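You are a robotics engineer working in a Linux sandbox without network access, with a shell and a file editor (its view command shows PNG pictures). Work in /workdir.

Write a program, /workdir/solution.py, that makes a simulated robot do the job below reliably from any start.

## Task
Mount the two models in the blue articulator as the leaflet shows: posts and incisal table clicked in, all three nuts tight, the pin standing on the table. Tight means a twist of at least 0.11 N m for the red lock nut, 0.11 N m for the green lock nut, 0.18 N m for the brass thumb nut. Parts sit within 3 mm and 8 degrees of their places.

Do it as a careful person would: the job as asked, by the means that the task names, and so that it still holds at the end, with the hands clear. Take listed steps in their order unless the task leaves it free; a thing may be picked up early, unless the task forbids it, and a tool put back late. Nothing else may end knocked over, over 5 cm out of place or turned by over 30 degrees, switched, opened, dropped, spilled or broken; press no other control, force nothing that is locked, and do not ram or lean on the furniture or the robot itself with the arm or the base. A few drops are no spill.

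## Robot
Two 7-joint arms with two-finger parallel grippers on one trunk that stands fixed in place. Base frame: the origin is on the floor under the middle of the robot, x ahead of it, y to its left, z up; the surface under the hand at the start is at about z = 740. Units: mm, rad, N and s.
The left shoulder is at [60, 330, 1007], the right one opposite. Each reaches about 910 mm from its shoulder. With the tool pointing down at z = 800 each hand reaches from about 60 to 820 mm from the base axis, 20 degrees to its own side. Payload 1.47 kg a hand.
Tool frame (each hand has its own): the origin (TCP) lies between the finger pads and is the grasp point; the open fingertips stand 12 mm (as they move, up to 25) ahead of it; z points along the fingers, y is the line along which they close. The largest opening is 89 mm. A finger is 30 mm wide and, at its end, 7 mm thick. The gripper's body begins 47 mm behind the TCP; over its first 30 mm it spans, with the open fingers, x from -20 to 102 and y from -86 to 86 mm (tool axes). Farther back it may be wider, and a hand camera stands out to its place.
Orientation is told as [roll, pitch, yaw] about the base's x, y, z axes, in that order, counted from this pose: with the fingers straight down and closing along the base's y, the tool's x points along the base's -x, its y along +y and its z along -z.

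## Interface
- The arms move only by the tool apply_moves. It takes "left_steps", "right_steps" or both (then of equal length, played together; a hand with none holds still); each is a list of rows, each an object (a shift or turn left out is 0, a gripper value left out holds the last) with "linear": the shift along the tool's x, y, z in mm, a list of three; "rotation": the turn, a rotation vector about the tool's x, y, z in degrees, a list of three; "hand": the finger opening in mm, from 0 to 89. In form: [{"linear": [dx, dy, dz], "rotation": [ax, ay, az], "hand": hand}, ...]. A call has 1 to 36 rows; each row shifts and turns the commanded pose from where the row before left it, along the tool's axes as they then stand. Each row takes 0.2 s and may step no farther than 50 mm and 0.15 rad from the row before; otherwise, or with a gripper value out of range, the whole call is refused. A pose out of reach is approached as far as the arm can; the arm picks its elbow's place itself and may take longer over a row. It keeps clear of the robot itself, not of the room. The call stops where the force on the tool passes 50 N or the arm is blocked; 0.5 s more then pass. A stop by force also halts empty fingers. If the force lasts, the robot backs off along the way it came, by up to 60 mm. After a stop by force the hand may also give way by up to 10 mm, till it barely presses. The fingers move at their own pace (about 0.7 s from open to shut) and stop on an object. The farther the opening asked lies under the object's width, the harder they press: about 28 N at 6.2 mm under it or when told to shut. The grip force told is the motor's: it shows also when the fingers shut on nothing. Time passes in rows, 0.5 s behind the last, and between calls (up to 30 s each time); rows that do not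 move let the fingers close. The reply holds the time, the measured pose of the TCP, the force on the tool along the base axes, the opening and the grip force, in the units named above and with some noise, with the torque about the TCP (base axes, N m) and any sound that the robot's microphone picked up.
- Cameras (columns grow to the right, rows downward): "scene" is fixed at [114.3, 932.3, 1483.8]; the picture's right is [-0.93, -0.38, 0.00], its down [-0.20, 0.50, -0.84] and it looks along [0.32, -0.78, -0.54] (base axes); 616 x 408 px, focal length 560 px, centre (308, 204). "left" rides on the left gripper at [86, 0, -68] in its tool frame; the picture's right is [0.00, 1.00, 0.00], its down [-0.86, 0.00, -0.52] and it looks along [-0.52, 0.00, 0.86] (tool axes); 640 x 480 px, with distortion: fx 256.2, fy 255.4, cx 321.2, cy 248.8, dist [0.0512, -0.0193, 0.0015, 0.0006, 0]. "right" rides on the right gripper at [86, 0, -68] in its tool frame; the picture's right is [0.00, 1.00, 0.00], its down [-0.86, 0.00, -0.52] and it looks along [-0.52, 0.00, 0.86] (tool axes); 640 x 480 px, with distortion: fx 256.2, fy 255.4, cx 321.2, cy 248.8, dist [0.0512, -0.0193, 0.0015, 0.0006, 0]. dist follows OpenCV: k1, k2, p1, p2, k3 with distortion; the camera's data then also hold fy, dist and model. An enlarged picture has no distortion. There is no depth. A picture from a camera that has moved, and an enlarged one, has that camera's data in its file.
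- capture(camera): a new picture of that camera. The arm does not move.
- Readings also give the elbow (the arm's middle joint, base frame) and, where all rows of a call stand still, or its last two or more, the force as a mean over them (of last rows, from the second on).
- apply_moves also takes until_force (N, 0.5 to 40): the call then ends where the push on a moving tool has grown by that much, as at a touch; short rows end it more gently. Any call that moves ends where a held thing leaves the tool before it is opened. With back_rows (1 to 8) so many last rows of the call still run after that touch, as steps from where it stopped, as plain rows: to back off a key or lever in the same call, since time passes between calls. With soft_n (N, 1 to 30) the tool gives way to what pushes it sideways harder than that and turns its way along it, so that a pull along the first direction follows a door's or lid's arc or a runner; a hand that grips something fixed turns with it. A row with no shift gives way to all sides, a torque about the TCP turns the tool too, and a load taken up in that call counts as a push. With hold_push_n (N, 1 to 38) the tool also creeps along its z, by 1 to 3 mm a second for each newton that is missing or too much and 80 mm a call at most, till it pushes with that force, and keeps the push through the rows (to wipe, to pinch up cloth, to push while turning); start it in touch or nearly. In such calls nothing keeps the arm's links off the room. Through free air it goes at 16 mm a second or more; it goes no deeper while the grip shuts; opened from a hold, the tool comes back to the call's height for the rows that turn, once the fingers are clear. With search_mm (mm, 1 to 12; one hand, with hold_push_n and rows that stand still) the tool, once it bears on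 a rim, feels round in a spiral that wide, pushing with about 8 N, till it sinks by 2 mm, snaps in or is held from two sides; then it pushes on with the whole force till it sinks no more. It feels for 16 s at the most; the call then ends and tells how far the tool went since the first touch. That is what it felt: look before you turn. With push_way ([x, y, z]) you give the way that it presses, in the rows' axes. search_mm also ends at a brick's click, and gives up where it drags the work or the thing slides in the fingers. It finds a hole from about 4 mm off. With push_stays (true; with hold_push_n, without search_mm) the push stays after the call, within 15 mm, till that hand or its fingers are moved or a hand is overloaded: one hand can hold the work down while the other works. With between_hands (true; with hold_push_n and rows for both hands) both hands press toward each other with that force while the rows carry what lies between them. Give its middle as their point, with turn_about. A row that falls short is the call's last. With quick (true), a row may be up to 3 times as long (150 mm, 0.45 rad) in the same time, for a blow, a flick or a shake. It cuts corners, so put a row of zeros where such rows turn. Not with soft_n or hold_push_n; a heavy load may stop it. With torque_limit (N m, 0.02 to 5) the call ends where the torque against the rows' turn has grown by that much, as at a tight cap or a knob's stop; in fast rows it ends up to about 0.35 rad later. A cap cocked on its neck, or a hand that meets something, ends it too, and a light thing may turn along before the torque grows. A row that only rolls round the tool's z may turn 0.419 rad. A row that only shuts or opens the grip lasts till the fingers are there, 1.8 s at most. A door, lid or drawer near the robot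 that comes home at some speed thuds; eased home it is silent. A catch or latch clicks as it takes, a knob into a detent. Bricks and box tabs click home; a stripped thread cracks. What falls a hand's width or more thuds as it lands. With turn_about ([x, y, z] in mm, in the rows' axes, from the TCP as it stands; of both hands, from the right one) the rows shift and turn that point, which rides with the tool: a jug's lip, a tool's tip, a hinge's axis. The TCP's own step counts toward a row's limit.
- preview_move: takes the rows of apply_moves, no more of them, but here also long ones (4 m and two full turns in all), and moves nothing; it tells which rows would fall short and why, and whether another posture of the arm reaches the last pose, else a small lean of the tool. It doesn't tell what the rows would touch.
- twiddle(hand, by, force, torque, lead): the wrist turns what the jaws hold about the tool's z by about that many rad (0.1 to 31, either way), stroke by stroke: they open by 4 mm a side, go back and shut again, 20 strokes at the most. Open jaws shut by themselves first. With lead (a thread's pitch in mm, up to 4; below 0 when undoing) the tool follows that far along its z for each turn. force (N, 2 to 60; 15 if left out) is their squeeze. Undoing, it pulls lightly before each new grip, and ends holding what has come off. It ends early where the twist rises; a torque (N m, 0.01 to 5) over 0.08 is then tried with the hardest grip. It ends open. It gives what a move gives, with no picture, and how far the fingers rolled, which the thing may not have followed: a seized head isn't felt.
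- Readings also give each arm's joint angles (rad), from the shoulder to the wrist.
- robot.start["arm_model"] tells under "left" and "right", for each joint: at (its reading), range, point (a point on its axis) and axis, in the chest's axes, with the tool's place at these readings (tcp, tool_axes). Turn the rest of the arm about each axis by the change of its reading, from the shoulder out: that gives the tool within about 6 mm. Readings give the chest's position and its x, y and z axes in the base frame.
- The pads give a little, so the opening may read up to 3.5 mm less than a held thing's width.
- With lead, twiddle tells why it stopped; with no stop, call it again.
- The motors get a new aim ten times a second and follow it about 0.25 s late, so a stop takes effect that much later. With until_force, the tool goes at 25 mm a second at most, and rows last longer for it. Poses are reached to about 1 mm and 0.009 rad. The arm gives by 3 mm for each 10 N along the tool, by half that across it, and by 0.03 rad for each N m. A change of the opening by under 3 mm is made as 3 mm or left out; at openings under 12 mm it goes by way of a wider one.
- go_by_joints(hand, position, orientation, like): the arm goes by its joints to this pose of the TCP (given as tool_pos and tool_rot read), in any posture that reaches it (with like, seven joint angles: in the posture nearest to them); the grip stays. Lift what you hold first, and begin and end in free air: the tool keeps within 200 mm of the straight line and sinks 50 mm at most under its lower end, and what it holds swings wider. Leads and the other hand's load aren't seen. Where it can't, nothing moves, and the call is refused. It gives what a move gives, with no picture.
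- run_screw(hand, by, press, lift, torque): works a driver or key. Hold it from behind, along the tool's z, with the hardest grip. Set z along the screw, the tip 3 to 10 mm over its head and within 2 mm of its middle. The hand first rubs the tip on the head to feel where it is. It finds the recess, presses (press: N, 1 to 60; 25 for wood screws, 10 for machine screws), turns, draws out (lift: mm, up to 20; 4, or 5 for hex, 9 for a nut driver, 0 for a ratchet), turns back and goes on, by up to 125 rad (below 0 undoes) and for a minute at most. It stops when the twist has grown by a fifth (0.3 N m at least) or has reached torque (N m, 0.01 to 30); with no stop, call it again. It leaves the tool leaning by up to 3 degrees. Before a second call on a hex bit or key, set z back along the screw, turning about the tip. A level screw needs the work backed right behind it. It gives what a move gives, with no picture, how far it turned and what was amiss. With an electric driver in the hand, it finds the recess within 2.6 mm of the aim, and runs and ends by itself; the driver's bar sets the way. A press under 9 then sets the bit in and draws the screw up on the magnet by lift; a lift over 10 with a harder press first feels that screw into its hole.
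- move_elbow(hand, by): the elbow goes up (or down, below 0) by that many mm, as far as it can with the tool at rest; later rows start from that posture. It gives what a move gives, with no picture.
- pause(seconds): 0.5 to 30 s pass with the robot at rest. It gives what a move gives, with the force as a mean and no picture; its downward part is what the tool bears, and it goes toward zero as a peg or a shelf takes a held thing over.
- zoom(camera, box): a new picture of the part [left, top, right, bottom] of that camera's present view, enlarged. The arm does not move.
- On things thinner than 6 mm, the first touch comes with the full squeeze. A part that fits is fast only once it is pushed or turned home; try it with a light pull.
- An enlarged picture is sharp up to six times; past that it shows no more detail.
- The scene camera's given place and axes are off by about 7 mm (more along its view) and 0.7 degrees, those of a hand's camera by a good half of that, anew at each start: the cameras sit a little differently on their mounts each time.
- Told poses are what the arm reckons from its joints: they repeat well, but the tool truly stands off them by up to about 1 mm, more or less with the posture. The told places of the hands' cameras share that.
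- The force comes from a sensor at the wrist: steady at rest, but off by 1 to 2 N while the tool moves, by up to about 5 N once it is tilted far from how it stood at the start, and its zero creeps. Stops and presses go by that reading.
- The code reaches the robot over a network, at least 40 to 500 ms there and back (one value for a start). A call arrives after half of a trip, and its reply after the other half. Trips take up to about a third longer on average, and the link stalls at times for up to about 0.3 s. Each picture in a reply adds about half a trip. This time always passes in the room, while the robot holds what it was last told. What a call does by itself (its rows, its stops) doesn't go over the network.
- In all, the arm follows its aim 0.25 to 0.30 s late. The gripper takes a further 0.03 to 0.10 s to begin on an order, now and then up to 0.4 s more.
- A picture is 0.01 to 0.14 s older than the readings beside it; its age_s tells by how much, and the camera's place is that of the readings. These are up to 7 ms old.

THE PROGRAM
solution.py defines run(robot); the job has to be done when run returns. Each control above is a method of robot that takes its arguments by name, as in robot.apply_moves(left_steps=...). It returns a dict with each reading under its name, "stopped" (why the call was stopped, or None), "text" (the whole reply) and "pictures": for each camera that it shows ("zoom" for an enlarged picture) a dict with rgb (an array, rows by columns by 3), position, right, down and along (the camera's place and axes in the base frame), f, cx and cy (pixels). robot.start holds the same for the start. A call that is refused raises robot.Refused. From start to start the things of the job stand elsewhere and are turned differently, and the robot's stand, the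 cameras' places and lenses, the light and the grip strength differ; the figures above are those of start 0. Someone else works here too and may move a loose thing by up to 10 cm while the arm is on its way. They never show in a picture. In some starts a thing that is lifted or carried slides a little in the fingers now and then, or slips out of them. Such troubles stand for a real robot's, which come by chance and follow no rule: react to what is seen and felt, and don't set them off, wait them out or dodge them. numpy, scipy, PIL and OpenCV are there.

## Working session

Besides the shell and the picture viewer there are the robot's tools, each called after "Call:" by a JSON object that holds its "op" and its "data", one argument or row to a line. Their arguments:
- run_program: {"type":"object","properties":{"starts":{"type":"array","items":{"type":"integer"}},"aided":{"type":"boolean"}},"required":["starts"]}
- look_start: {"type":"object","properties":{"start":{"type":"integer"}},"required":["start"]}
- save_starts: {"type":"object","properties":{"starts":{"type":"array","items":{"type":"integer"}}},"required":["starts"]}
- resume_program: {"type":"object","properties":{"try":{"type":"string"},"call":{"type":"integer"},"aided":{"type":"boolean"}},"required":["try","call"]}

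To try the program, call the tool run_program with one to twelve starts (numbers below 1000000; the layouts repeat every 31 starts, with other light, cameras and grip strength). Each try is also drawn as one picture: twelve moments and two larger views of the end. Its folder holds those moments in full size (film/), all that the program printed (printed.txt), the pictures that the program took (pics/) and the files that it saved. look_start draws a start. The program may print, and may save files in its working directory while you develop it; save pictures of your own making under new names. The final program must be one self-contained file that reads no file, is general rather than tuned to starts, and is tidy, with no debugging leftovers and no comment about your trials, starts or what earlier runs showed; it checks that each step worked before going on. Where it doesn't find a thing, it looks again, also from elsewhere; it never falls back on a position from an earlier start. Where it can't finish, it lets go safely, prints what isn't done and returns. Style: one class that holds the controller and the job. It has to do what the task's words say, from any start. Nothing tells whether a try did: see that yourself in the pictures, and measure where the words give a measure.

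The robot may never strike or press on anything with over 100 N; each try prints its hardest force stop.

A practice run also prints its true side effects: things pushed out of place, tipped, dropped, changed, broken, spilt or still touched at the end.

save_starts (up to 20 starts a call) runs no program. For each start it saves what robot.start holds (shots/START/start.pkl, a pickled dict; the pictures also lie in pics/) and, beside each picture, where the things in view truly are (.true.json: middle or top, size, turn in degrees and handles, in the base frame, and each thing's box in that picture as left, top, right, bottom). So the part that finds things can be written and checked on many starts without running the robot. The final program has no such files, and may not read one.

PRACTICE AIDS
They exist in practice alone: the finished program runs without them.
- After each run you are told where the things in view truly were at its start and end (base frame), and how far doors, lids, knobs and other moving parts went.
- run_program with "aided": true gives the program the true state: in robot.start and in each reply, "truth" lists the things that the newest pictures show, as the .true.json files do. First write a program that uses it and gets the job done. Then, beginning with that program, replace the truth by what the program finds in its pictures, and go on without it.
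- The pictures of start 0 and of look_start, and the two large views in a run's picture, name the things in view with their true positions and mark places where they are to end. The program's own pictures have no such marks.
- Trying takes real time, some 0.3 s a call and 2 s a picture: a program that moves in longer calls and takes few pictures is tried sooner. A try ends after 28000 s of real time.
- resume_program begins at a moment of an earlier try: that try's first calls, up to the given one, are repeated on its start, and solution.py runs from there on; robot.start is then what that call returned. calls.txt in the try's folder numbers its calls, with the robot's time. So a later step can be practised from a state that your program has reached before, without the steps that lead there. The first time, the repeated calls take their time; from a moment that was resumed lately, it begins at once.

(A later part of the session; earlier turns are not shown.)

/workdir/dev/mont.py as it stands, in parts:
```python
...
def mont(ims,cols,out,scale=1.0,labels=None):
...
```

```bash
cd /workdir && cat src/c_job.py
```

```text
class Articulator:
    """The controller of both arms, and the job."""

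    def __init__(self, robot):
        self.robot = robot
        self.reading = dict(robot.start)
        self.parts = make_parts()
        self.aim = {hand: self.tool(hand) for hand in SIDE}
        self.mount = {hand: MOUNT for hand in SIDE}
        self.shoulder = {hand: np.add(robot.start['chest position'], robot.start['arm_model'][hand]['point'][0])
                         for hand in SIDE}
        self.lens = {hand: robot.start['pictures'][hand] for hand in SIDE}
        self.calibrated = set()
        self.parked = set()
        self.where = {}
        self.held = None
        self.mounted = []
        self.strangers = np.zeros((0, 3))

    # ------------------------------------------------------------ moving

    def note(self, reply):
        self.reading.update(reply)
        return reply

    def tool(self, hand):
        T = np.eye(4)
        T[:3, :3] = Rotation.from_euler('xyz', self.reading[hand + '_tool_rot']).as_matrix()
        T[:3, 3] = self.reading[hand + '_tool_pos']
        return T @ DOWN

    def opening(self, hand):
        return self.reading[hand + '_grip_width']

    def force(self, hand):
        return np.array(self.reading[hand + '_contact_force'], float)

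    def play(self, hand, poses, grip=None, rest=0, **options):
        """Takes the tool through the poses, one a row. Returns why it was stopped, if it was."""
        poses = list(poses) + [poses[-1] if len(poses) else self.aim[hand]] * rest
        for first in range(0, len(poses), 36):
            rows = []
            for T in poses[first:first + 36]:
                step = inv(self.aim[hand]) @ T
                rows.append({'linear': step[:3, 3].tolist(), 'rotation': (turn_of(step) / DEG).tolist()})
                self.aim[hand] = T
            if grip is not None:
                rows[0]['hand'] = float(np.clip(grip, 0, 89))
            stopped = self.note(self.robot.apply_moves(**{hand + '_steps': rows}, **options))['stopped']
            distance, angle = gap(self.aim[hand], self.tool(hand))
            if stopped or distance > 2 or angle > 0.015 or 'hold_push_n' in options:
                self.aim[hand] = self.tool(hand)
            if stopped or (distance > 6 or angle > 0.06) and 'hold_push_n' not in options:
                return stopped or 'fell short'
        return None

    def line(self, hand, goal, step=40.0, **options):
        return self.play(hand, between(self.aim[hand], goal, step), **options)

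    def approach(self, hand, goal, height):
        """Sinks to a height over the goal, and takes out the lag that the joints have on their way down."""
        self.line(hand, raised(goal, height + 6), 15)
        stopped = self.line(hand, raised(goal, height), 3, rest=2)
        miss = inv(raised(goal, height)) @ self.tool(hand)
        self.aim[hand] = raised(goal, height) @ pose(0.8 * miss[:3, 3], 0.8 * turn_of(miss))
        return stopped

    def grip(self, hand, opening):
        self.play(hand, [], grip=opening, rest=3)

    def slack(self, hand, T):
        """How much farther the arm could stretch at this pose."""
        flange = T[:3, 3] - 247 * T[:3, 2] - self.shoulder[hand]
        along = flange @ T[:3, 2]
        return 631 - np.hypot(along, np.linalg.norm(flange - along * T[:3, 2]) - 76)

    def within_reach(self, hand, T):
        inward = unit((self.shoulder[hand] - T[:3, 3]) * [1, 1, 0])
        for _ in range(4):
            T = pose(inward * max(0.0, -self.slack(hand, T))) @ T
        return T

    def bearing(self, hand, point):
        return np.arctan2(point[1] - self.shoulder[hand][1], point[0] - self.shoulder[hand][0])

    def wrist(self, hand, T):
        """The wrist's turn, from its stop with the camera toward the shoulder."""
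        return wrap(SIDE[hand] * (yaw_of(T) - self.bearing(hand, T[:3, 3])) - 155 * DEG) + 155 * DEG

    def obstacles(self, without=None):
        clouds = [apply(T, self.parts[name].model.cloud) for name, T in self.where.items() if name != without]
        return np.concatenate(clouds + [self.strangers])

    def route(self, hand, goal, rise, retreat):
        """Up, across and down, with the wrist turning the way round that its joint allows."""
        start = self.aim[hand]
        turned = self.reading[hand + '_joint angles'][6] + np.pi - 15 * DEG
        first = turned + wrap(self.wrist(hand, start) - turned)
        yaws = [self.bearing(hand, T[:3, 3]) + SIDE[hand] * w for T, w in ((start, first), (goal, self.wrist(hand, goal)))]
        leans = [flat(yaw=-yaw) @ T for yaw, T in zip(yaws, (start, goal))]
        corners = [start]
        for t in np.linspace(0, 1, 2 + int(max(abs(yaws[1] - yaws[0]) / 0.25, gap(start, goal)[0] / 78))):
            T = flat(yaw=yaws[0] + t * (yaws[1] - yaws[0])) @ leans[0] @ pose(turn=t * turn_of(inv(leans[0]) @ leans[1]))
            T[:3, 3] = start[:3, 3] + t * (goal[:3, 3] - start[:3, 3])
            T[0, 3] -= retreat * min(1.0, 4 * t, 4 - 4 * t)
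            if rise:
                T[2, 3] = max(start[2, 3], goal[2, 3]) + rise
            corners.append(self.within_reach(hand, T))
        corners.append(goal)
        return [T for A, B in zip(corners, corners[1:]) if np.dot(gap(A, B), [1, 100]) > 0.01 for T in between(A, B)]

    def fly(self, hand, goal, grip=None):
        """Goes to a pose in free air, by the lowest route that keeps clear of everything."""
        cloud = self.obstacles(self.held and self.held.name)
        opening = max(self.opening(hand), grip or 0)
        load = self.held and (cKDTree(cloud), apply(self.held.pose, self.parts[self.held.name].model.cloud[::3]))

        def clearance(T):
            free = hand_clearance(T, opening, cloud)
            return min(free, load[0].query(apply(T, load[1]), distance_upper_bound=40)[0].min()) if load else free

        wanted = min(18.0, clearance(self.aim[hand]) - 1, clearance(goal) - 1)
        best, path = -1.0, []
        for rise, retreat in ((0, 0), (1, 0), (30, 0), (60, 0), (95, 0), (60, 70), (130, 0), (110, 80), (170, 130)):
            poses = self.route(hand, goal, rise, retreat)
            free = min(map(clearance, poses), default=wanted)
            if free > best:
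                best, path = free, poses
            if free >= wanted:
                break
        stopped = self.play(hand, path, grip=grip, rest=2)
        if not stopped and gap(self.tool(hand), goal)[0] > 1.5:
            stopped = self.line(hand, goal, rest=2)
        return not stopped and np.dot(gap(self.tool(hand), goal), [1, 100]) < 8

    def travel(self, hand, goal, grip=None):
        """Takes a hand to a pose over the work, with the other one out of its way."""
        self.park('left' if hand == 'right' else 'right')
        if self.twisted(hand):
            self.park(hand)
        self.parked.discard(hand)
        return self.fly(hand, goal, grip)

    def twisted(self, hand):
        return np.abs(np.take(self.reading[hand + '_joint angles'], [2, 4])).max() > 1.0

    def park(self, hand):
        """Takes a hand aside and, if its arm has wound itself up, back to a plain posture."""
        rest = tool_pose(self.shoulder[hand] + (400, 200 * SIDE[hand], -20), 120 * DEG * SIDE[hand])
        if hand in self.parked:
            return
        if self.tool(hand)[2, 3] < rest[2, 3] + 40:
            self.fly(hand, rest)
        if self.twisted(hand) or gap(self.tool(hand), rest)[0] > 10:
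            try:
                self.note(self.robot.go_by_joints(hand=hand, position=rest[:3, 3].tolist(), orientation=[0, 0, yaw_of(rest)],
                                                  like=[-0.45, -0.1, 0, 2.1, 0, 1.15, -1.5]))
                self.aim[hand] = self.tool(hand)
            except self.robot.Refused:
                self.fly(hand, rest)
        self.parked.add(hand)

    # ------------------------------------------------------------ looking

    def pixels(self, hand, T, points):
        """Where points would lie in the hand camera's whole picture with the tool at T."""
        lens, d = self.lens[hand], apply(inv(T @ self.mount[hand]), points)
        xy = d[:, :2] / np.maximum(d[:, 2:], 1.0)
        r2 = np.minimum((xy ** 2).sum(1, keepdims=True), 2.5)
        return xy * (1 + lens['dist'][0] * r2 + lens['dist'][1] * r2 ** 2) * lens['f'] + [lens['cx'], lens['cy']]

    def shoot(self, hand, points, margin=0.0):
        """An enlarged picture of the points and a margin round them."""
        T, size = self.tool(hand), np.array(self.lens[hand]['rgb'].shape[1::-1])
        pixels = self.pixels(hand, T, np.concatenate([points + d for d in np.r_[np.eye(3)[:2], -np.eye(3)[:2]] * margin]))
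        low, high = pixels.min(0) - 3, pixels.max(0) + 3
        half = size * np.clip(((high - low) / size).max(), 1 / 6, 1) / 2
        middle = np.clip((low + high) / 2, half, size - half)
        area = np.round(np.r_[middle - half, middle + half]).astype(int).tolist()
        picture = self.robot.zoom(camera=hand, box=area)['pictures']['zoom']
        axes = np.stack([picture['right'], picture['down'], picture['along']], 1)
        T[:3, :3] = Rotation.from_matrix(axes @ MOUNT[:3, :3].T).as_matrix()
        return SimpleNamespace(hand=hand, tool=T, camera=T @ self.mount[hand], f=picture['f'], cx=picture['cx'],
                               cy=picture['cy'], image=cv2.GaussianBlur(picture['rgb'].astype(np.float32), (0, 0), 1.0))

    def in_the_way(self, shot, name):
        """The fingers and the other parts, as far as they could hide this one."""
        things = [(finger_model(round(self.opening(shot.hand))), shot.tool)]
        for other, T in self.where.items():
            if self.held and other == self.held.name:
                T = shot.tool @ self.held.pose
            if other != name and np.linalg.norm(T[:2, 3] - shot.tool[:2, 3]) < 260:
                things.append((self.parts[other].model, T))
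        return things

    def measure(self, hand, name, guess, span=4.0, swing=6 * DEG, doubt=(0.6, 0.004), shot=None):
        """Fits an upright part within span and swing of a guess; doubt is that in its height and lean."""
        p = self.parts[name]
        shot = shot or self.shoot(hand, apply(guess, p.model.corners), span + 2)
        others = self.in_the_way(shot, name)
        step = max(1.0, span / 9)
        turn = 1.6 * step / np.linalg.norm((p.model.high - p.model.low)[:2] / 2.4)
        count = int(min(swing, np.pi / p.fold) / turn + 0.5) if p.fold else 0
        poses = [guess @ flat(yaw=k * turn) for k in range(-count, count + 1)]
        spread = (3, 3, doubt[0], doubt[1], doubt[1], 0.1 if p.fold else 1e-4)
        fits = [refine(shot, p.model, T, spread, others, 1.5 * step)
                for T in search(shot, p.model, poses, np.eye(3)[:2], span, step, others)]
        return max(fits, key=lambda fit: fit[1], default=(guess, 0.0)) + (shot,)

    def measure_held(self, hand):
        """Fits the part between the fingers, where it may have slid or swung. Returns the score."""
        m = self.parts[self.held.name].model
        shot = self.shoot(hand, apply(self.tool(hand) @ self.held.pose, m.corners), 6)
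        others, guess = self.in_the_way(shot, self.held.name), shot.tool @ self.held.pose
        pads = apply(shot.tool, (0, 0, fingertip(self.opening(hand)) - self.parts[self.held.name].depth / 2))
        poses = [about(guess, pads, shot.tool[:3, 1] * a * DEG) for a in range(-12, 13, 3)]
        spread = (1, 1, 0.6, 0.03, 0.03, 0.04 if self.parts[self.held.name].fold else 1e-4)
        starts = [guess] + search(shot, m, poses, shot.tool[:3, [0, 2]].T, 6, 1.0, others, 2)
        fits = [refine(shot, m, T, spread, others, 2.0) for T in starts]
        T, score = max(fits, key=lambda fit: fit[1] + 0.03 * (fit is fits[0]))
        self.held.pose = inv(shot.tool) @ T
        return score

    def viewpoint(self, hand, point, yaw, tilt, distance):
        """A reachable pose from which the hand's camera sees the point ahead of the fingers."""
        T = tool_pose(point, yaw, tilt)
        sight = apply(self.mount[hand], (0, -0.17 * distance, 0.985 * distance))
        return self.within_reach(hand, T @ pose(-sight))

    def calibrate(self, hand):
        """Finds how the camera sits on the hand, from views of the frame all round."""
        frame, cloud, shots = self.parts['frame'].model, self.obstacles(), []
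        corners = apply(self.where['frame'], frame.corners)
        middle = apply(self.where['frame'], frame.middle)
        for turn, tilts in ((25, (-15, -25)), (85, (10, -5, -20)), (150, (0, 20, 35, 50)), (225, (20, 35, 5, 50)),
                            (295, (-10, 5, -25))):
            for tilt in tilts:
                T = self.viewpoint(hand, middle, self.bearing(hand, middle) + SIDE[hand] * turn * DEG, tilt * DEG, 240)
                pixels = self.pixels(hand, T, corners)
                seen = (pixels > 10).all() and (pixels < (630, 340)).all()
                if seen and 10 * DEG < self.wrist(hand, T) < 320 * DEG and hand_clearance(T, 89, cloud) > 25:
                    if self.travel(hand, T, 89):
                        guess = shots[-1].seen if shots else self.where['frame']
                        T, score, shot = self.measure(hand, 'frame', guess, 18, 6 * DEG, (5, 0.015))
                        shot.seen, score = refine(shot, frame, T, (3, 3, 5, 0.02, 0.02, 0.02), self.in_the_way(shot, 'frame'))
                        shot.edges = find_edges(shot, frame, shot.seen, 0.8, self.in_the_way(shot, 'frame'))
                        shots += [shot] * int(score > 0.4)
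                    break
        if len(shots) < 3:
            return False
        start, mount = flat(*shots[0].seen[:2, 3], TABLE, yaw_of(shots[0].seen)), self.mount[hand]

        def errors(x):
            return np.concatenate([edge_errors(s, s.edges, start @ flat(*x[6:10]),
                                               pose(x[10 + 3 * k:13 + 3 * k]) @ s.tool @ mount @ pose(x[:3], x[3:6]))
                                   for k, s in enumerate(shots)])

        spread = np.r_[4, 4, 5, 0.008, 0.008, 0.008, 20, 20, 0.2, 0.1, np.full(3 * len(shots), 0.25)]
        x = np.zeros(len(spread))
        for tolerance in (15, 5, 1.5, 0.5, 0.3):
            x, score = solve(errors, [s.edges for s in shots], x, spread, tolerance)
        if score > 0.4:
            self.mount[hand], self.where['frame'] = mount @ pose(x[:3], x[3:6]), start @ flat(*x[6:10])
            self.calibrated.add(hand)
        return score > 0.4

    # ------------------------------------------------------------ choosing a grasp

    def awkwardness(self, hand, T, opening, lift, cloud):
        """What speaks against gripping or letting go at this pose, coming from above; inf if it can't be done."""
        slack, wrist = min(self.slack(hand, T), self.slack(hand, raised(T, lift))), self.wrist(hand, T)
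        if slack < 0 or not 10 * DEG < wrist < 322 * DEG:
            return np.inf
        lowest = apply(T, [(x, 0, fingertip(opening)) for x in (-15, 15)])[:, 2].min()
        cloud = cloud[cloud[:, 2] > lowest - 1]
        free = min(hand_clearance(raised(T, h), opening, cloud) for h in (0, lift / 2, lift))
        if free < 1.5:
            return np.inf
        return 60 / free + 30 / (slack + 8) + 0.15 * max(0.0, abs(wrist / DEG - 165) - 125)

    def seats(self, name, seat):
        """All the poses that count as this seat."""
        fold = self.parts[name].fold or 12
        return [seat @ flat(yaw=2 * np.pi * k / fold) for k in range(fold)]

    def plan(self, name, source, seats, tilts, hands=tuple(SIDE)):
        """The handiest hand and grasp for taking a part from its source to one of the seats."""
        p, cloud, best = self.parts[name], self.obstacles(name), None
        near = [cloud[np.linalg.norm(cloud[:, :2] - T[:2, 3], axis=1) < 230] for T in [source] + seats[:1]]
        lift = 80 if name == 'pin' else 40
        for tilt in tilts:
            for hand in hands:
                for turn in p.grips:
                    G = grasp(p, turn, tilt * DEG)
                    cost = tilt + (hand in self.parked) + 0.7 * min(gap(self.aim[hand], source @ G)[1], 1.0)
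                    if best and cost > best.cost:
                        continue
                    cost += self.awkwardness(hand, source @ G, min(89, p.width + 12), 40, near[0])
                    for seat in seats if cost < (best.cost if best else np.inf) else []:
                        total = cost + self.awkwardness(hand, seat @ G, p.width + 7, lift, near[1])
                        if total < (best.cost if best else np.inf):
                            best = SimpleNamespace(cost=total, hand=hand, grasp=G, seat=seat)
        return best
```

```bash
cd /workdir && cat src/d_dev.py dev/x.py dev/e7.py dev/pics.py dev/reach1.py
```

```text
# ================================================================ DEV HARNESS
import pickle, os, time, traceback
from PIL import Image
np.set_printoptions(suppress=True, precision=2, linewidth=170)
TRUE={'articulator frame':('frame',(0,-6.5,10.5)),'post rack':('rack',(0,0,12)),'black mounting plate':('black plate',(0,0,6)),'incisal table':('incisal table',(0,0,7.5)),
 'yellow lower model':('lower model',(0,-1,11.5)),'purple bite record':('bite record',(0,-3.8,4)),'green upper model':('upper model',(0,-1,14)),'white mounting plate':('white plate',(0,0,15)),
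 'green post':('green post',(0,3.1,47)),'red post':('red post',(0,3.1,47)),'upper arm':('upper arm',(0,-8.5,8)),'green lock nut':('green nut',(0,0,7)),'red lock nut':('red nut',(0,0,7)),'brass thumb nut':('brass nut',(0,0,7)),'incisal pin':('pin',(0,0,43))}
def true_poses(things):
    return {TRUE[t['name']][0]:flat(*t['centre'],t['yaw']*DEG)@pose(-np.array(TRUE[t['name']][1])) for t in things or [] if t['name'] in TRUE}
def ps(T): return f"{T[:3,3].round(2)} rpy{(Rotation.from_matrix(T[:3,:3]).as_euler('xyz')/DEG).round(1)}"
class Spy:
    def __init__(s,robot): s.r=robot; s.start=robot.start; s.Refused=robot.Refused; s.n=0; s.truth={}; s.loud=False; s.h='right'; s.take(robot.start)
    def take(s,r):
        for t in r.get('truth') or []: s.truth[t['name']]=t
    def __getattr__(s,k):
        def call(**kw):
            r=getattr(s.r,k)(**kw); s.n+=1; s.take(r)
            if 'left_joint angles' in r:
                with open('joints.txt','a') as f: print(s.n,k,*[f"| {np.round(r[h+'_tool_pos']).astype(int)} {np.round(r[h+'_joint angles'],1)}" for h in SIDE],file=f)
            extra=[l for l in r['text'].split('\n') if not l.startswith(('left_','right_','chest','time_s','left joints','right joints','truth')) and 'an f, cx' not in l and l!='taken' and not l.startswith('stops so far')]
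            if (extra or s.loud) and k not in('zoom','capture'):
                h=s.h=kw.get('hand') or ('left' if 'left_steps' in kw else 'right' if 'right_steps' in kw else getattr(s,'h'))
                print(f"   #{s.n} t={r.get('time_s')} {k.replace('apply_moves','')}",*[f'{a}={b}' for a,b in kw.items() if 'steps' not in a],r.get(h+'_tool_pos'),'F',r.get(h+'_contact_force'),'M',r.get(h+'_ft_torque'),'w',r.get(h+'_grip_width'),'|',' / '.join(extra).replace('the commanded pose now lies on the row','@').split('@')[0].replace('the force on the tool changed by as much as was asked','TOUCH')[:520])
            return r
        return call
def draw(shot,items,name):
    im=np.clip(255*(shot.image/np.percentile(shot.image,99))**.75,0,255).astype(np.uint8)
    for m,T,others in items:
        for u in project(shot,apply(T,m.points[visible(shot,m,T,others)]))[0]: cv2.circle(im,tuple(np.round(np.clip(u,-1e4,1e4)*16).astype(int).tolist()),12,(255,255,0),-1,cv2.LINE_AA,4)
    os.makedirs('ov',exist_ok=True); Image.fromarray(im).save(f'ov/{name}.jpg',quality=88)
class Dev(Articulator):
    STATE=('mount','calibrated','parked','where','held','mounted','strangers','lens','shoulder')
    def __init__(s,robot,state=None):
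        spy=Spy(robot)
        if state:
            d=pickle.load(open(state,'rb')); spy.start={**d['start'],**robot.start,'pictures':d['start']['pictures']}; spy.n=d['n']; spy.truth={**d['truth'],**spy.truth}
        Articulator.__init__(s,spy)
        if state:
            for k,v in d['attrs'].items(): setattr(s,k,v)
    def save(s,tag):
        s.note(s.robot.pause(seconds=0.5))
        attrs={k:v for k,v in s.__dict__.items() if k not in('robot','parts','reading','last_shot')}
        pickle.dump(dict(attrs=attrs,n=s.robot.n,truth=s.robot.truth,start=s.robot.start),open(f'state_{s.robot.n}.pkl','wb')); print(f'== SAVE {tag}: call {s.robot.n} t={s.reading["time_s"]}')
    def shoot(s,*a,**k):
        s.last_shot=shot=Articulator.shoot(s,*a,**k); shot.n=s.robot.n
        os.makedirs('shots',exist_ok=True)
        pickle.dump(dict(shot={k:v for k,v in shot.__dict__.items() if k!='image'},where=dict(s.where),held=s.held and dict(s.held.__dict__),opening=s.opening(shot.hand),truth=dict(s.robot.truth)),open(f'shots/{shot.n}.pkl','wb'))
        return shot
    def measure(s,hand,name,guess,*a,**k):
        t=time.process_time(); T,score,shot=r=Articulator.measure(s,hand,name,guess,*a,**k)
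        draw(shot,[(s.parts[name].model,T,s.in_the_way(shot,name))],f'{shot.n:04d}_{name.replace(" ","_")}')
        rel=' rel '+ps(inv(s.where['frame'])@T) if name!='frame' and 'frame' in s.where and gap(T,s.where['frame'])[0]<130 and T[2,3]>742 else ''
        print(f'  #{shot.n} measure {name} {score:.2f} {ps(T)} d={(inv(guess)@T)[:3,3].round(1)}{rel} ({time.process_time()-t:.1f}s)'); return r
    def measure_held(s,hand,*a,**k):
        old=s.held.pose; r=Articulator.measure_held(s,hand,*a,**k); shot=s.last_shot; n=s.held.name
        draw(shot,[(s.parts[n].model,shot.tool@s.held.pose,s.in_the_way(shot,n))],f'{shot.n:04d}_held_{n.replace(" ","_")}')
        print(f'  #{shot.n} held {n} {r:.2f} change {ps(inv(old)@s.held.pose)} w={s.opening(hand)}'); return r
    def cheat(s):
        s.where.update(true_poses(s.robot.truth.values()))
        if 'rack' not in s.where: s.where['rack']=s.where['red post']@flat(z=-6)
def xpick(s,name,tilts=(0,8,16,24,32),hands=('left','right')):
    p=s.parts[name]; seat=s.where['frame']@p.seat
    pl=s.plan(name,s.where[name],s.seats(name,seat),tilts,hands); h=pl.hand
    print('PLAN',name,h,round(pl.cost,1),ps(s.where[name]@pl.grasp))
    s.travel(h,s.within_reach(h,raised(s.where[name]@pl.grasp,75)),89)
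    rack=name in('green post','red post','pin')
    T,sc,_=s.measure(h,name,s.where[name],6,doubt=(.6,.03) if rack else (.6,.004)); 
    T=s.where[name]=T if rack else flat(*T[:2,3],TABLE,yaw_of(T))
    goal=T@pl.grasp
    s.line(h,raised(goal,30),grip=p.width+12,rest=1); s.robot.loud=True; s.line(h,goal,5,until_force=6,rest=1); s.grip(h,0)
    s.held=SimpleNamespace(name=name,pose=inv(s.tool(h))@T)
    s.line(h,raised(goal,40),10,rest=1); s.robot.loud=False
    s.measure_held(h)
    return pl
def xtouch(s,pl,start=9,over=60,off=(0,0,0)):
    h=pl.hand; name=s.held.name
    s.travel(h,s.within_reach(h,raised(pl.seat@pl.grasp,over)))
    s.measure_held(h)
    F,sc,_=s.measure(h,'frame',s.where['frame'],3,0); F=flat(*F[:2,3],TABLE,yaw_of(F)); seat=pl.seat=F@inv(s.where['frame'])@pl.seat; s.where['frame']=F
    goal=seat@pose(off)@inv(s.held.pose)
    s.approach(h,goal,start)
    s.robot.loud=True
    s.line(h,raised(goal,-8),1.5,until_force=5)
    xrel(s,pl,'touch')
def xrel(s,pl,tag):
    h=pl.hand; T=inv(pl.seat)@s.tool(h)@s.held.pose
    print(tag,ps(T),s.force(h)); return T[2,3]
def xpush(s,pl,n,**k):
    h=pl.hand
    s.play(h,[],rest=10,hold_push_n=n,push_way=(-s.aim[h][2,:3]).round(3).tolist(),**k); s.aim[h]=s.tool(h); return xrel(s,pl,'pushed')
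def xrelease(s,pl,up=25):
    h=pl.hand; name=s.held.name; p=s.parts[name]
    s.where[name]=s.tool(h)@s.held.pose
    s.grip(h,p.width+8); s.held=None; s.robot.loud=False
    s.line(h,raised(s.aim[h],up),10); s.line(h,s.within_reach(h,raised(s.aim[h],40)),grip=89,rest=2)
    F=s.measure(h,'frame',s.where['frame'],3,0)[0]; s.where['frame']=flat(*F[:2,3],TABLE,yaw_of(F))
    s.where[name]=s.measure(h,name,s.where[name],3,doubt=(1.5,.02))[0]
    s.save(name)
def xpress(s,name,h,top,n=38,**kw):
    T=s.where[name]; best=None
    for turn in (90,270):
        G=flat(*T[:3,3],yaw_of(T))@tool_pose((0,0,top+fingertip(8)),turn*DEG)
        for hand in SIDE:
            c=s.awkwardness(hand,G,8,30,s.obstacles(name))+(hand!=h)
            if best is None or c<best[0]: best=(c,hand,G)
    c,h,G=best; print('press',h,c)
    s.travel(h,s.within_reach(h,raised(G,45)),8); s.approach(h,G,16); s.robot.loud=True
    s.line(h,raised(G,-4),2,until_force=5); print('touch',ps(inv(G)@s.tool(h)))
    
    for n in (10,20,30,38): s.play(h,[],rest=8,hold_push_n=n,**kw); print('pressed',ps(inv(G)@s.tool(h)))
    for k in range(5): s.line(h,raised(s.aim[h],6),10,rest=1)
    s.line(h,raised(s.aim[h],25),10); s.robot.loud=False; s.line(h,s.within_reach(h,raised(s.aim[h],40)),grip=89,rest=2)
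    F=s.measure(h,'frame',s.where['frame'],3,0)[0]; s.where['frame']=flat(*F[:2,3],TABLE,yaw_of(F))
    s.where[name]=s.measure(h,name,s.where[name],3,doubt=(1.5,.02))[0]
def run(robot):
    s=Dev(robot); s.cheat()
    for h in SIDE: s.park(h)
    for h,y in (('left',140),('right',-290)):
        for x,yaw,tilt,z in ((330,25,-5,1090),(630,180,27,1120)):
            T=tool_pose((0,0,0),SIDE[h]*yaw*DEG,tilt*DEG); T=s.within_reach(h,pose(np.array((x,y,z))-(T@MOUNT)[:3,3])@T)
            ok=s.travel(h,T,89)
            s.shoot(h,np.array([[x,y,740.]]),900)
            if not ok: print('not reached',h,x)
import sys,glob,os,numpy as np
sys.path.insert(0,'/workdir/dev')
from mont import mont
from PIL import Image
def zoom_map(run):
    calls=[l.split() for l in open(run+'/calls.txt') if l.strip() and l.split()[0].isdigit()]
    ns=[int(c[0]) for c in calls if c[3]=='zoom']
    fs=sorted(glob.glob(run+'/pics/*_zoom.png'),key=lambda f:int(os.path.basename(f).split('_')[0]))
    return dict(zip(ns[len(ns)-len(fs):],fs))
def load(f,g=.75):
    a=np.array(Image.open(f).convert('RGB')).astype(float); return np.clip(255*(a/np.percentile(a,99.5))**g,0,255).astype(np.uint8)
if __name__=='__main__':
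    run=glob.glob('/workdir/runs/%03d_*'%int(sys.argv[1]))[0]; ns=sys.argv[2:]; zm=zoom_map(run); ims=[]
    for n in ns:
        if n.startswith('o'): ims.append(np.array(Image.open(glob.glob(run+'/ov/%04d_*'%int(n[1:]))[0])))
        else: ims.append(load(zm[int(n)]))
    cols=1 if len(ims)==1 else 2 if len(ims)<=4 else 3 if len(ims)<=9 else 4
    mont(ims,cols,'/tmp/m.png',min(1,1400/640/cols),ns)
import sys,json,glob,pickle
sys.path.insert(0,'/workdir')
from solution import *
class R: Refused=Exception
def load(k):
    r=R(); r.start=pickle.load(open(f'/workdir/shots/{k}/start.pkl','rb')); th={}
    for f in glob.glob(f'/workdir/shots/{k}/**/*.true.json',recursive=True):
        d=json.load(open(f)); d=d['things'] if isinstance(d,dict) else d
        for t in d: th[t['name']]=t
    return r,th
if __name__=='__main__':
  for k in range(16):
    r,th=load(k); a=Articulator(r); W=true_poses(th.values())
    if 'frame' not in W: print(k,'no frame'); continue
    F=W['frame']; out=[]
    for x,y in ((46,60.2),(-46,60.2),(0,0)):
        T=F@tool_pose((x,y,94+26+10),0)
        out.append('/'.join(f'{a.slack(h,T):5.0f}' for h in SIDE))
    near=sorted((round(cKDTree(apply(F,a.parts['frame'].model.cloud)[:,:2]).query(apply(T,a.parts[n].model.cloud)[:,:2])[0].min()),n,apply(inv(F),T[:3,3])[:2].round().tolist()) for n,T in W.items() if n!='frame')
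    print(k,F[:2,3].round(),round(yaw_of(F)/DEG),out,len(W),near[:4])
```

```bash
cd /workdir && cat dev/e6.py dev/e3.py; ls runs runs/019_start0 runs/019_start0/*
```

```text
def xpick(s,name,tilts=(0,8,16,24,32),hands=('left','right')):
    p=s.parts[name]; seat=s.where['frame']@p.seat
    pl=s.plan(name,s.where[name],s.seats(name,seat),tilts,hands); h=pl.hand
    print('PLAN',name,h,round(pl.cost,1),ps(s.where[name]@pl.grasp))
    s.travel(h,s.within_reach(h,raised(s.where[name]@pl.grasp,75)),89)
    rack=name in('green post','red post','pin')
    T,sc,_=s.measure(h,name,s.where[name],6,doubt=(.6,.03) if rack else (.6,.004)); 
    T=s.where[name]=T if rack else flat(*T[:2,3],TABLE,yaw_of(T))
    goal=T@pl.grasp
    s.line(h,raised(goal,30),grip=p.width+12,rest=1); s.robot.loud=True; s.line(h,goal,5,until_force=6,rest=1); s.grip(h,0)
    s.held=SimpleNamespace(name=name,pose=inv(s.tool(h))@T)
    s.line(h,raised(goal,40),10,rest=1); s.robot.loud=False
    s.measure_held(h)
    return pl
def xtouch(s,pl,start=9,over=60,off=(0,0,0)):
    h=pl.hand; name=s.held.name
    s.travel(h,s.within_reach(h,raised(pl.seat@pl.grasp,over)))
    s.measure_held(h)
    F,sc,_=s.measure(h,'frame',s.where['frame'],3,0); F=flat(*F[:2,3],TABLE,yaw_of(F)); seat=pl.seat=F@inv(s.where['frame'])@pl.seat; s.where['frame']=F
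    goal=seat@pose(off)@inv(s.held.pose)
    s.approach(h,goal,start)
    s.robot.loud=True
    s.line(h,raised(goal,-8),1.5,until_force=5)
    xrel(s,pl,'touch')
def xrel(s,pl,tag):
    h=pl.hand; T=inv(pl.seat)@s.tool(h)@s.held.pose
    print(tag,ps(T),s.force(h)); return T[2,3]
def xpush(s,pl,n,**k):
    h=pl.hand
    s.play(h,[],rest=10,hold_push_n=n,push_way=(-s.aim[h][2,:3]).round(3).tolist(),**k); s.aim[h]=s.tool(h); return xrel(s,pl,'pushed')
def xrelease(s,pl,up=25):
    h=pl.hand; name=s.held.name; p=s.parts[name]
    s.where[name]=s.tool(h)@s.held.pose
    s.grip(h,p.width+8); s.held=None; s.robot.loud=False
    s.line(h,raised(s.aim[h],up),10); s.line(h,s.within_reach(h,raised(s.aim[h],40)),grip=89,rest=2)
    F=s.measure(h,'frame',s.where['frame'],3,0)[0]; s.where['frame']=flat(*F[:2,3],TABLE,yaw_of(F))
    s.where[name]=s.measure(h,name,s.where[name],3,doubt=(1.5,.02))[0]
    s.save(name)
def xpress(s,name,h,top,n=38,**kw):
    T=s.where[name]; best=None
    for turn in (90,270):
        G=flat(*T[:3,3],yaw_of(T))@tool_pose((0,0,top+fingertip(8)),turn*DEG)
        for hand in SIDE:
            c=s.awkwardness(hand,G,8,30,s.obstacles(name))+(hand!=h)
            if best is None or c<best[0]: best=(c,hand,G)
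    c,h,G=best; print('press',h,c)
    s.travel(h,s.within_reach(h,raised(G,45)),8); s.approach(h,G,16); s.robot.loud=True
    s.line(h,raised(G,-4),2,until_force=5); print('touch',ps(inv(G)@s.tool(h)))
    
    for n in (10,20,30,38): s.play(h,[],rest=8,hold_push_n=n,**kw); print('pressed',ps(inv(G)@s.tool(h)))
    for k in range(5): s.line(h,raised(s.aim[h],6),10,rest=1)
    s.line(h,raised(s.aim[h],25),10); s.robot.loud=False; s.line(h,s.within_reach(h,raised(s.aim[h],40)),grip=89,rest=2)
    F=s.measure(h,'frame',s.where['frame'],3,0)[0]; s.where['frame']=flat(*F[:2,3],TABLE,yaw_of(F))
    s.where[name]=s.measure(h,name,s.where[name],3,doubt=(1.5,.02))[0]
def tr(s,h,name):
    s.robot.zoom(camera=h,box=[0,0,640,480]); t=s.robot.truth
    return [(n[:9],t[n]['centre'],t[n]['yaw']) for n in ('articulator frame','white mounting plate',name)]
def roll(s,h,angle,step=0.2,**k):
    n=int(np.ceil(abs(angle)/step)); A=s.aim[h]
    return s.play(h,[A@flat(yaw=angle*(i+1)/n) for i in range(n)],**k)
def run(robot):
    s=Dev(robot,'/workdir/runs/017_start0/state_337.pkl'); h='right'; s.robot.h=h
    for name,tn,lead in (('brass nut','brass thumb nut',1),):
        pl=xpick(s,name,(0,)); h=pl.hand
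        xtouch(s,pl,20); xpush(s,pl,3,soft_n=1); s.held=None; s.where[name]=pl.seat
        for k in range(3):
            r=s.note(s.robot.twiddle(hand=h,by=31,force=15,torque=0.08,lead=lead)); s.aim[h]=s.tool(h); print(tr(s,h,tn),s.wrist(h,s.aim[h])/DEG)
            if r['stopped']: break
        s.save('run down')
        for k in range(2):
            roll(s,h,-0.9); s.grip(h,0); s.play(h,[],rest=8,hold_push_n=8,soft_n=2); roll(s,h,0.9,0.025,hold_push_n=8,torque_limit=0.27); print(tr(s,h,tn)); s.grip(h,40)
        s.line(h,raised(s.aim[h],50),10,grip=60,rest=2); s.robot.loud=False
        s.where['frame']=s.measure(h,'frame',s.where['frame'],5,.1)[0]
        s.measure(h,name,s.where[name],3,doubt=(2,.02)); s.save(name)
    pl=xpick(s,'pin'); xtouch(s,pl,72,over=90); xpush(s,pl,3,soft_n=1); xrelease(s,pl)
def xpick(s,name,tilts=(0,8,16,24,32),hands=('left','right')):
    p=s.parts[name]; seat=s.where['frame']@p.seat
    pl=s.plan(name,s.where[name],s.seats(name,seat),tilts,hands); h=pl.hand
    print('PLAN',name,h,round(pl.cost,1),ps(s.where[name]@pl.grasp))
    s.travel(h,s.within_reach(h,raised(s.where[name]@pl.grasp,75)),89)
    rack=name in('green post','red post','pin')
    T,sc,_=s.measure(h,name,s.where[name],6,doubt=(.6,.03) if rack else (.6,.004)); 
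    T=s.where[name]=T if rack else flat(*T[:2,3],TABLE,yaw_of(T))
    goal=T@pl.grasp
    s.line(h,raised(goal,30),grip=p.width+12,rest=1); s.robot.loud=True; s.line(h,goal,5,until_force=6,rest=1); s.grip(h,0)
    s.held=SimpleNamespace(name=name,pose=inv(s.tool(h))@T)
    s.line(h,raised(goal,40),10,rest=1); s.robot.loud=False
    s.measure_held(h)
    return pl
def xtouch(s,pl,start=9,over=60,off=(0,0,0)):
    h=pl.hand; name=s.held.name
    s.travel(h,s.within_reach(h,raised(pl.seat@pl.grasp,over)))
    s.measure_held(h)
    F,sc,_=s.measure(h,'frame',s.where['frame'],3,0); F=flat(*F[:2,3],TABLE,yaw_of(F)); seat=pl.seat=F@inv(s.where['frame'])@pl.seat; s.where['frame']=F
    goal=seat@pose(off)@inv(s.held.pose)
    s.approach(h,goal,start)
    s.robot.loud=True
    s.line(h,raised(goal,-8),1.5,until_force=5)
    xrel(s,pl,'touch')
def xrel(s,pl,tag):
    h=pl.hand; T=inv(pl.seat)@s.tool(h)@s.held.pose
    print(tag,ps(T),s.force(h)); return T[2,3]
def xpush(s,pl,n,**k):
    h=pl.hand
    s.play(h,[],rest=10,hold_push_n=n,push_way=(-s.aim[h][2,:3]).round(3).tolist(),**k); s.aim[h]=s.tool(h); return xrel(s,pl,'pushed')
def xrelease(s,pl,up=25):
    h=pl.hand; name=s.held.name; p=s.parts[name]
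    s.where[name]=s.tool(h)@s.held.pose
    s.grip(h,p.width+8); s.held=None; s.robot.loud=False
    s.line(h,raised(s.aim[h],up),10); s.line(h,s.within_reach(h,raised(s.aim[h],40)),grip=89,rest=2)
    F=s.measure(h,'frame',s.where['frame'],3,0)[0]; s.where['frame']=flat(*F[:2,3],TABLE,yaw_of(F))
    s.where[name]=s.measure(h,name,s.where[name],3,doubt=(1.5,.02))[0]
    s.save(name)
def xpress(s,name,h,top,n=38,**kw):
    T=s.where[name]; best=None
    for turn in (90,270):
        G=flat(*T[:3,3],yaw_of(T))@tool_pose((0,0,top+fingertip(8)),turn*DEG)
        for hand in SIDE:
            c=s.awkwardness(hand,G,8,30,s.obstacles(name))+(hand!=h)
            if best is None or c<best[0]: best=(c,hand,G)
    c,h,G=best; print('press',h,c)
    s.travel(h,s.within_reach(h,raised(G,45)),8); s.approach(h,G,16); s.robot.loud=True
    s.line(h,raised(G,-4),2,until_force=5); print('touch',ps(inv(G)@s.tool(h)))
    
    for n in (10,20,30,38): s.play(h,[],rest=8,hold_push_n=n,**kw); print('pressed',ps(inv(G)@s.tool(h)))
    for k in range(5): s.line(h,raised(s.aim[h],6),10,rest=1)
    s.line(h,raised(s.aim[h],25),10); s.robot.loud=False; s.line(h,s.within_reach(h,raised(s.aim[h],40)),grip=89,rest=2)
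    F=s.measure(h,'frame',s.where['frame'],3,0)[0]; s.where['frame']=flat(*F[:2,3],TABLE,yaw_of(F))
    s.where[name]=s.measure(h,name,s.where[name],3,doubt=(1.5,.02))[0]
def run(robot):
    s=Dev(robot,'/workdir/runs/012_start0/state_237.pkl')
    xpress(s,'red post','left',81.8,soft_n=2)
    s.save('pressed')
    pl=xpick(s,'upper arm'); xtouch(s,pl,26,off=(0,1.2,0)); xpush(s,pl,8,soft_n=1); xrelease(s,pl,35)
runs/019_start0/calls.txt
runs/019_start0/film.png
runs/019_start0/joints.txt
runs/019_start0/printed.txt
runs/019_start0/solution.py

runs:
002_start0
003_start0
004_start0
005_start0
006_start0
007_start0
008_start0
009_start0
010_start0
011_start0
012_start0
013_start0
014_start0
015_start0
016_start0
017_start0
018_start0
019_start0
019_start1
019_start10
019_start11
019_start2
019_start3
019_start4
019_start5
019_start6
019_start7
019_start8
019_start9

runs/019_start0:
calls.txt
film
film.png
joints.txt
pics
printed.txt
shots
solution.py

runs/019_start0/film:
00_0s.png
01_7s.png
02_7s.png
03_13s.png
04_13s.png
05_19s.png
06_19s.png
07_24s.png
08_24s.png
09_34s.png
10_34s.png
11_35s.png

runs/019_start0/pics:
000_left.json
000_left.png
000_right.json
000_right.png
000_scene.json
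000_scene.png
007_zoom.json
007_zoom.png
011_zoom.json
011_zoom.png
015_zoom.json
015_zoom.png
018_zoom.json
018_zoom.png

runs/019_start0/shots:
11.pkl
13.pkl
5.pkl
8.pkl
```

View /workdir/start0/pics/000_scene.png

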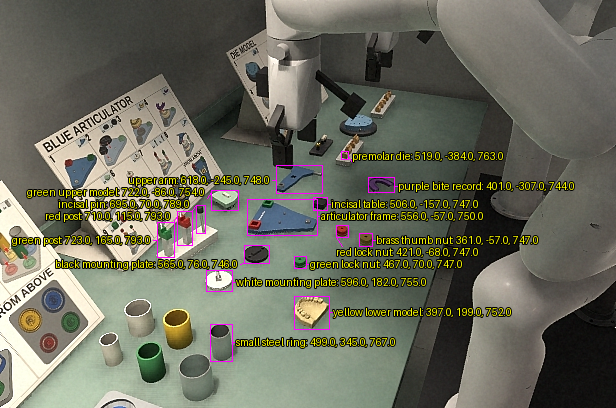

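```bash
cd /workdir && cat dev/mont.py && python3 - <<'E'
import sys,glob
sys.path.insert(0,'dev')
from mont import mont
from PIL import Image
import numpy as np
ims=[]
for k in (0,1):
    for f in sorted(glob.glob(f'runs/019_start{k}/pics/*_zoom.png')): ims.append(np.array(Image.open(f).convert('RGB')))
mont(ims[:4],2,'/tmp/m.png',1,list('abcd'))
mont(ims[4:],2,'/tmp/m2.png',1,list('abcd'))
E
cat runs/019_start0/calls.txt | cut -c1-150; cat runs/019_start*/printed.txt | cut -c1-200 | head -30
```

```text
import sys,pickle,numpy as np,cv2
from PIL import Image
def mont(ims,cols,out,scale=1.0,labels=None):
    h=max(i.shape[0] for i in ims);w=max(i.shape[1] for i in ims)
    rows=(len(ims)+cols-1)//cols
    W=np.zeros((rows*h,cols*w,3),np.uint8)
    for k,i in enumerate(ims):
        i=np.ascontiguousarray(i).copy()
        if labels: cv2.putText(i,str(labels[k]),(5,22),cv2.FONT_HERSHEY_SIMPLEX,0.7,(255,255,0),2)
        W[k//cols*h:k//cols*h+i.shape[0],k%cols*w:k%cols*w+i.shape[1]]=i
    if scale!=1: W=cv2.resize(W,None,fx=scale,fy=scale,interpolation=cv2.INTER_AREA)
    Image.fromarray(W).save(out)
1 4.2 s go_by_joints
2 7.2 s go_by_joints
3 11.2 s apply_moves
4 12.7 s apply_moves
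5 12.9 s zoom
6 18.7 s apply_moves
7 20.1 s apply_moves
8 20.3 s zoom
9 24.1 s apply_moves
10 28.1 s apply_moves
11 28.3 s zoom
12 34.0 s apply_moves
13 34.3 s zoom
```

View /tmp/m.png

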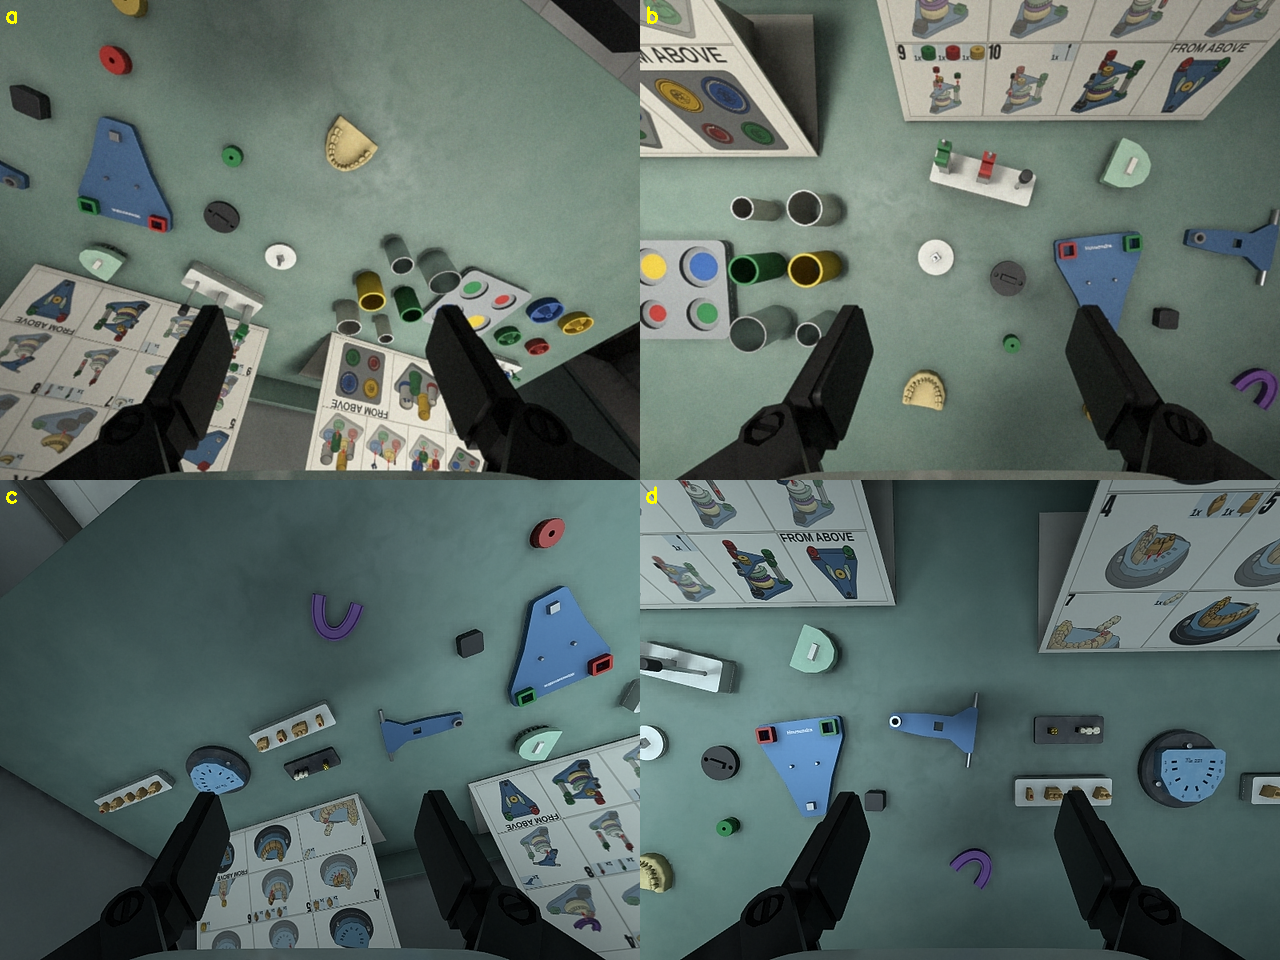

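```bash
cd /workdir && python3 - <<'E'
import sys,glob
sys.path.insert(0,'dev')
from mont import mont
from PIL import Image
import numpy as np
ims=[];lab=[]
for k in (1,2,3,4,5,6):
    for f in sorted(glob.glob(f'runs/019_start{k}/pics/*_zoom.png')): ims.append(np.array(Image.open(f).convert('RGB'))); lab.append(k)
mont(ims,4,'/tmp/m.png',0.6,lab)
E
```

```text
(no output)
```

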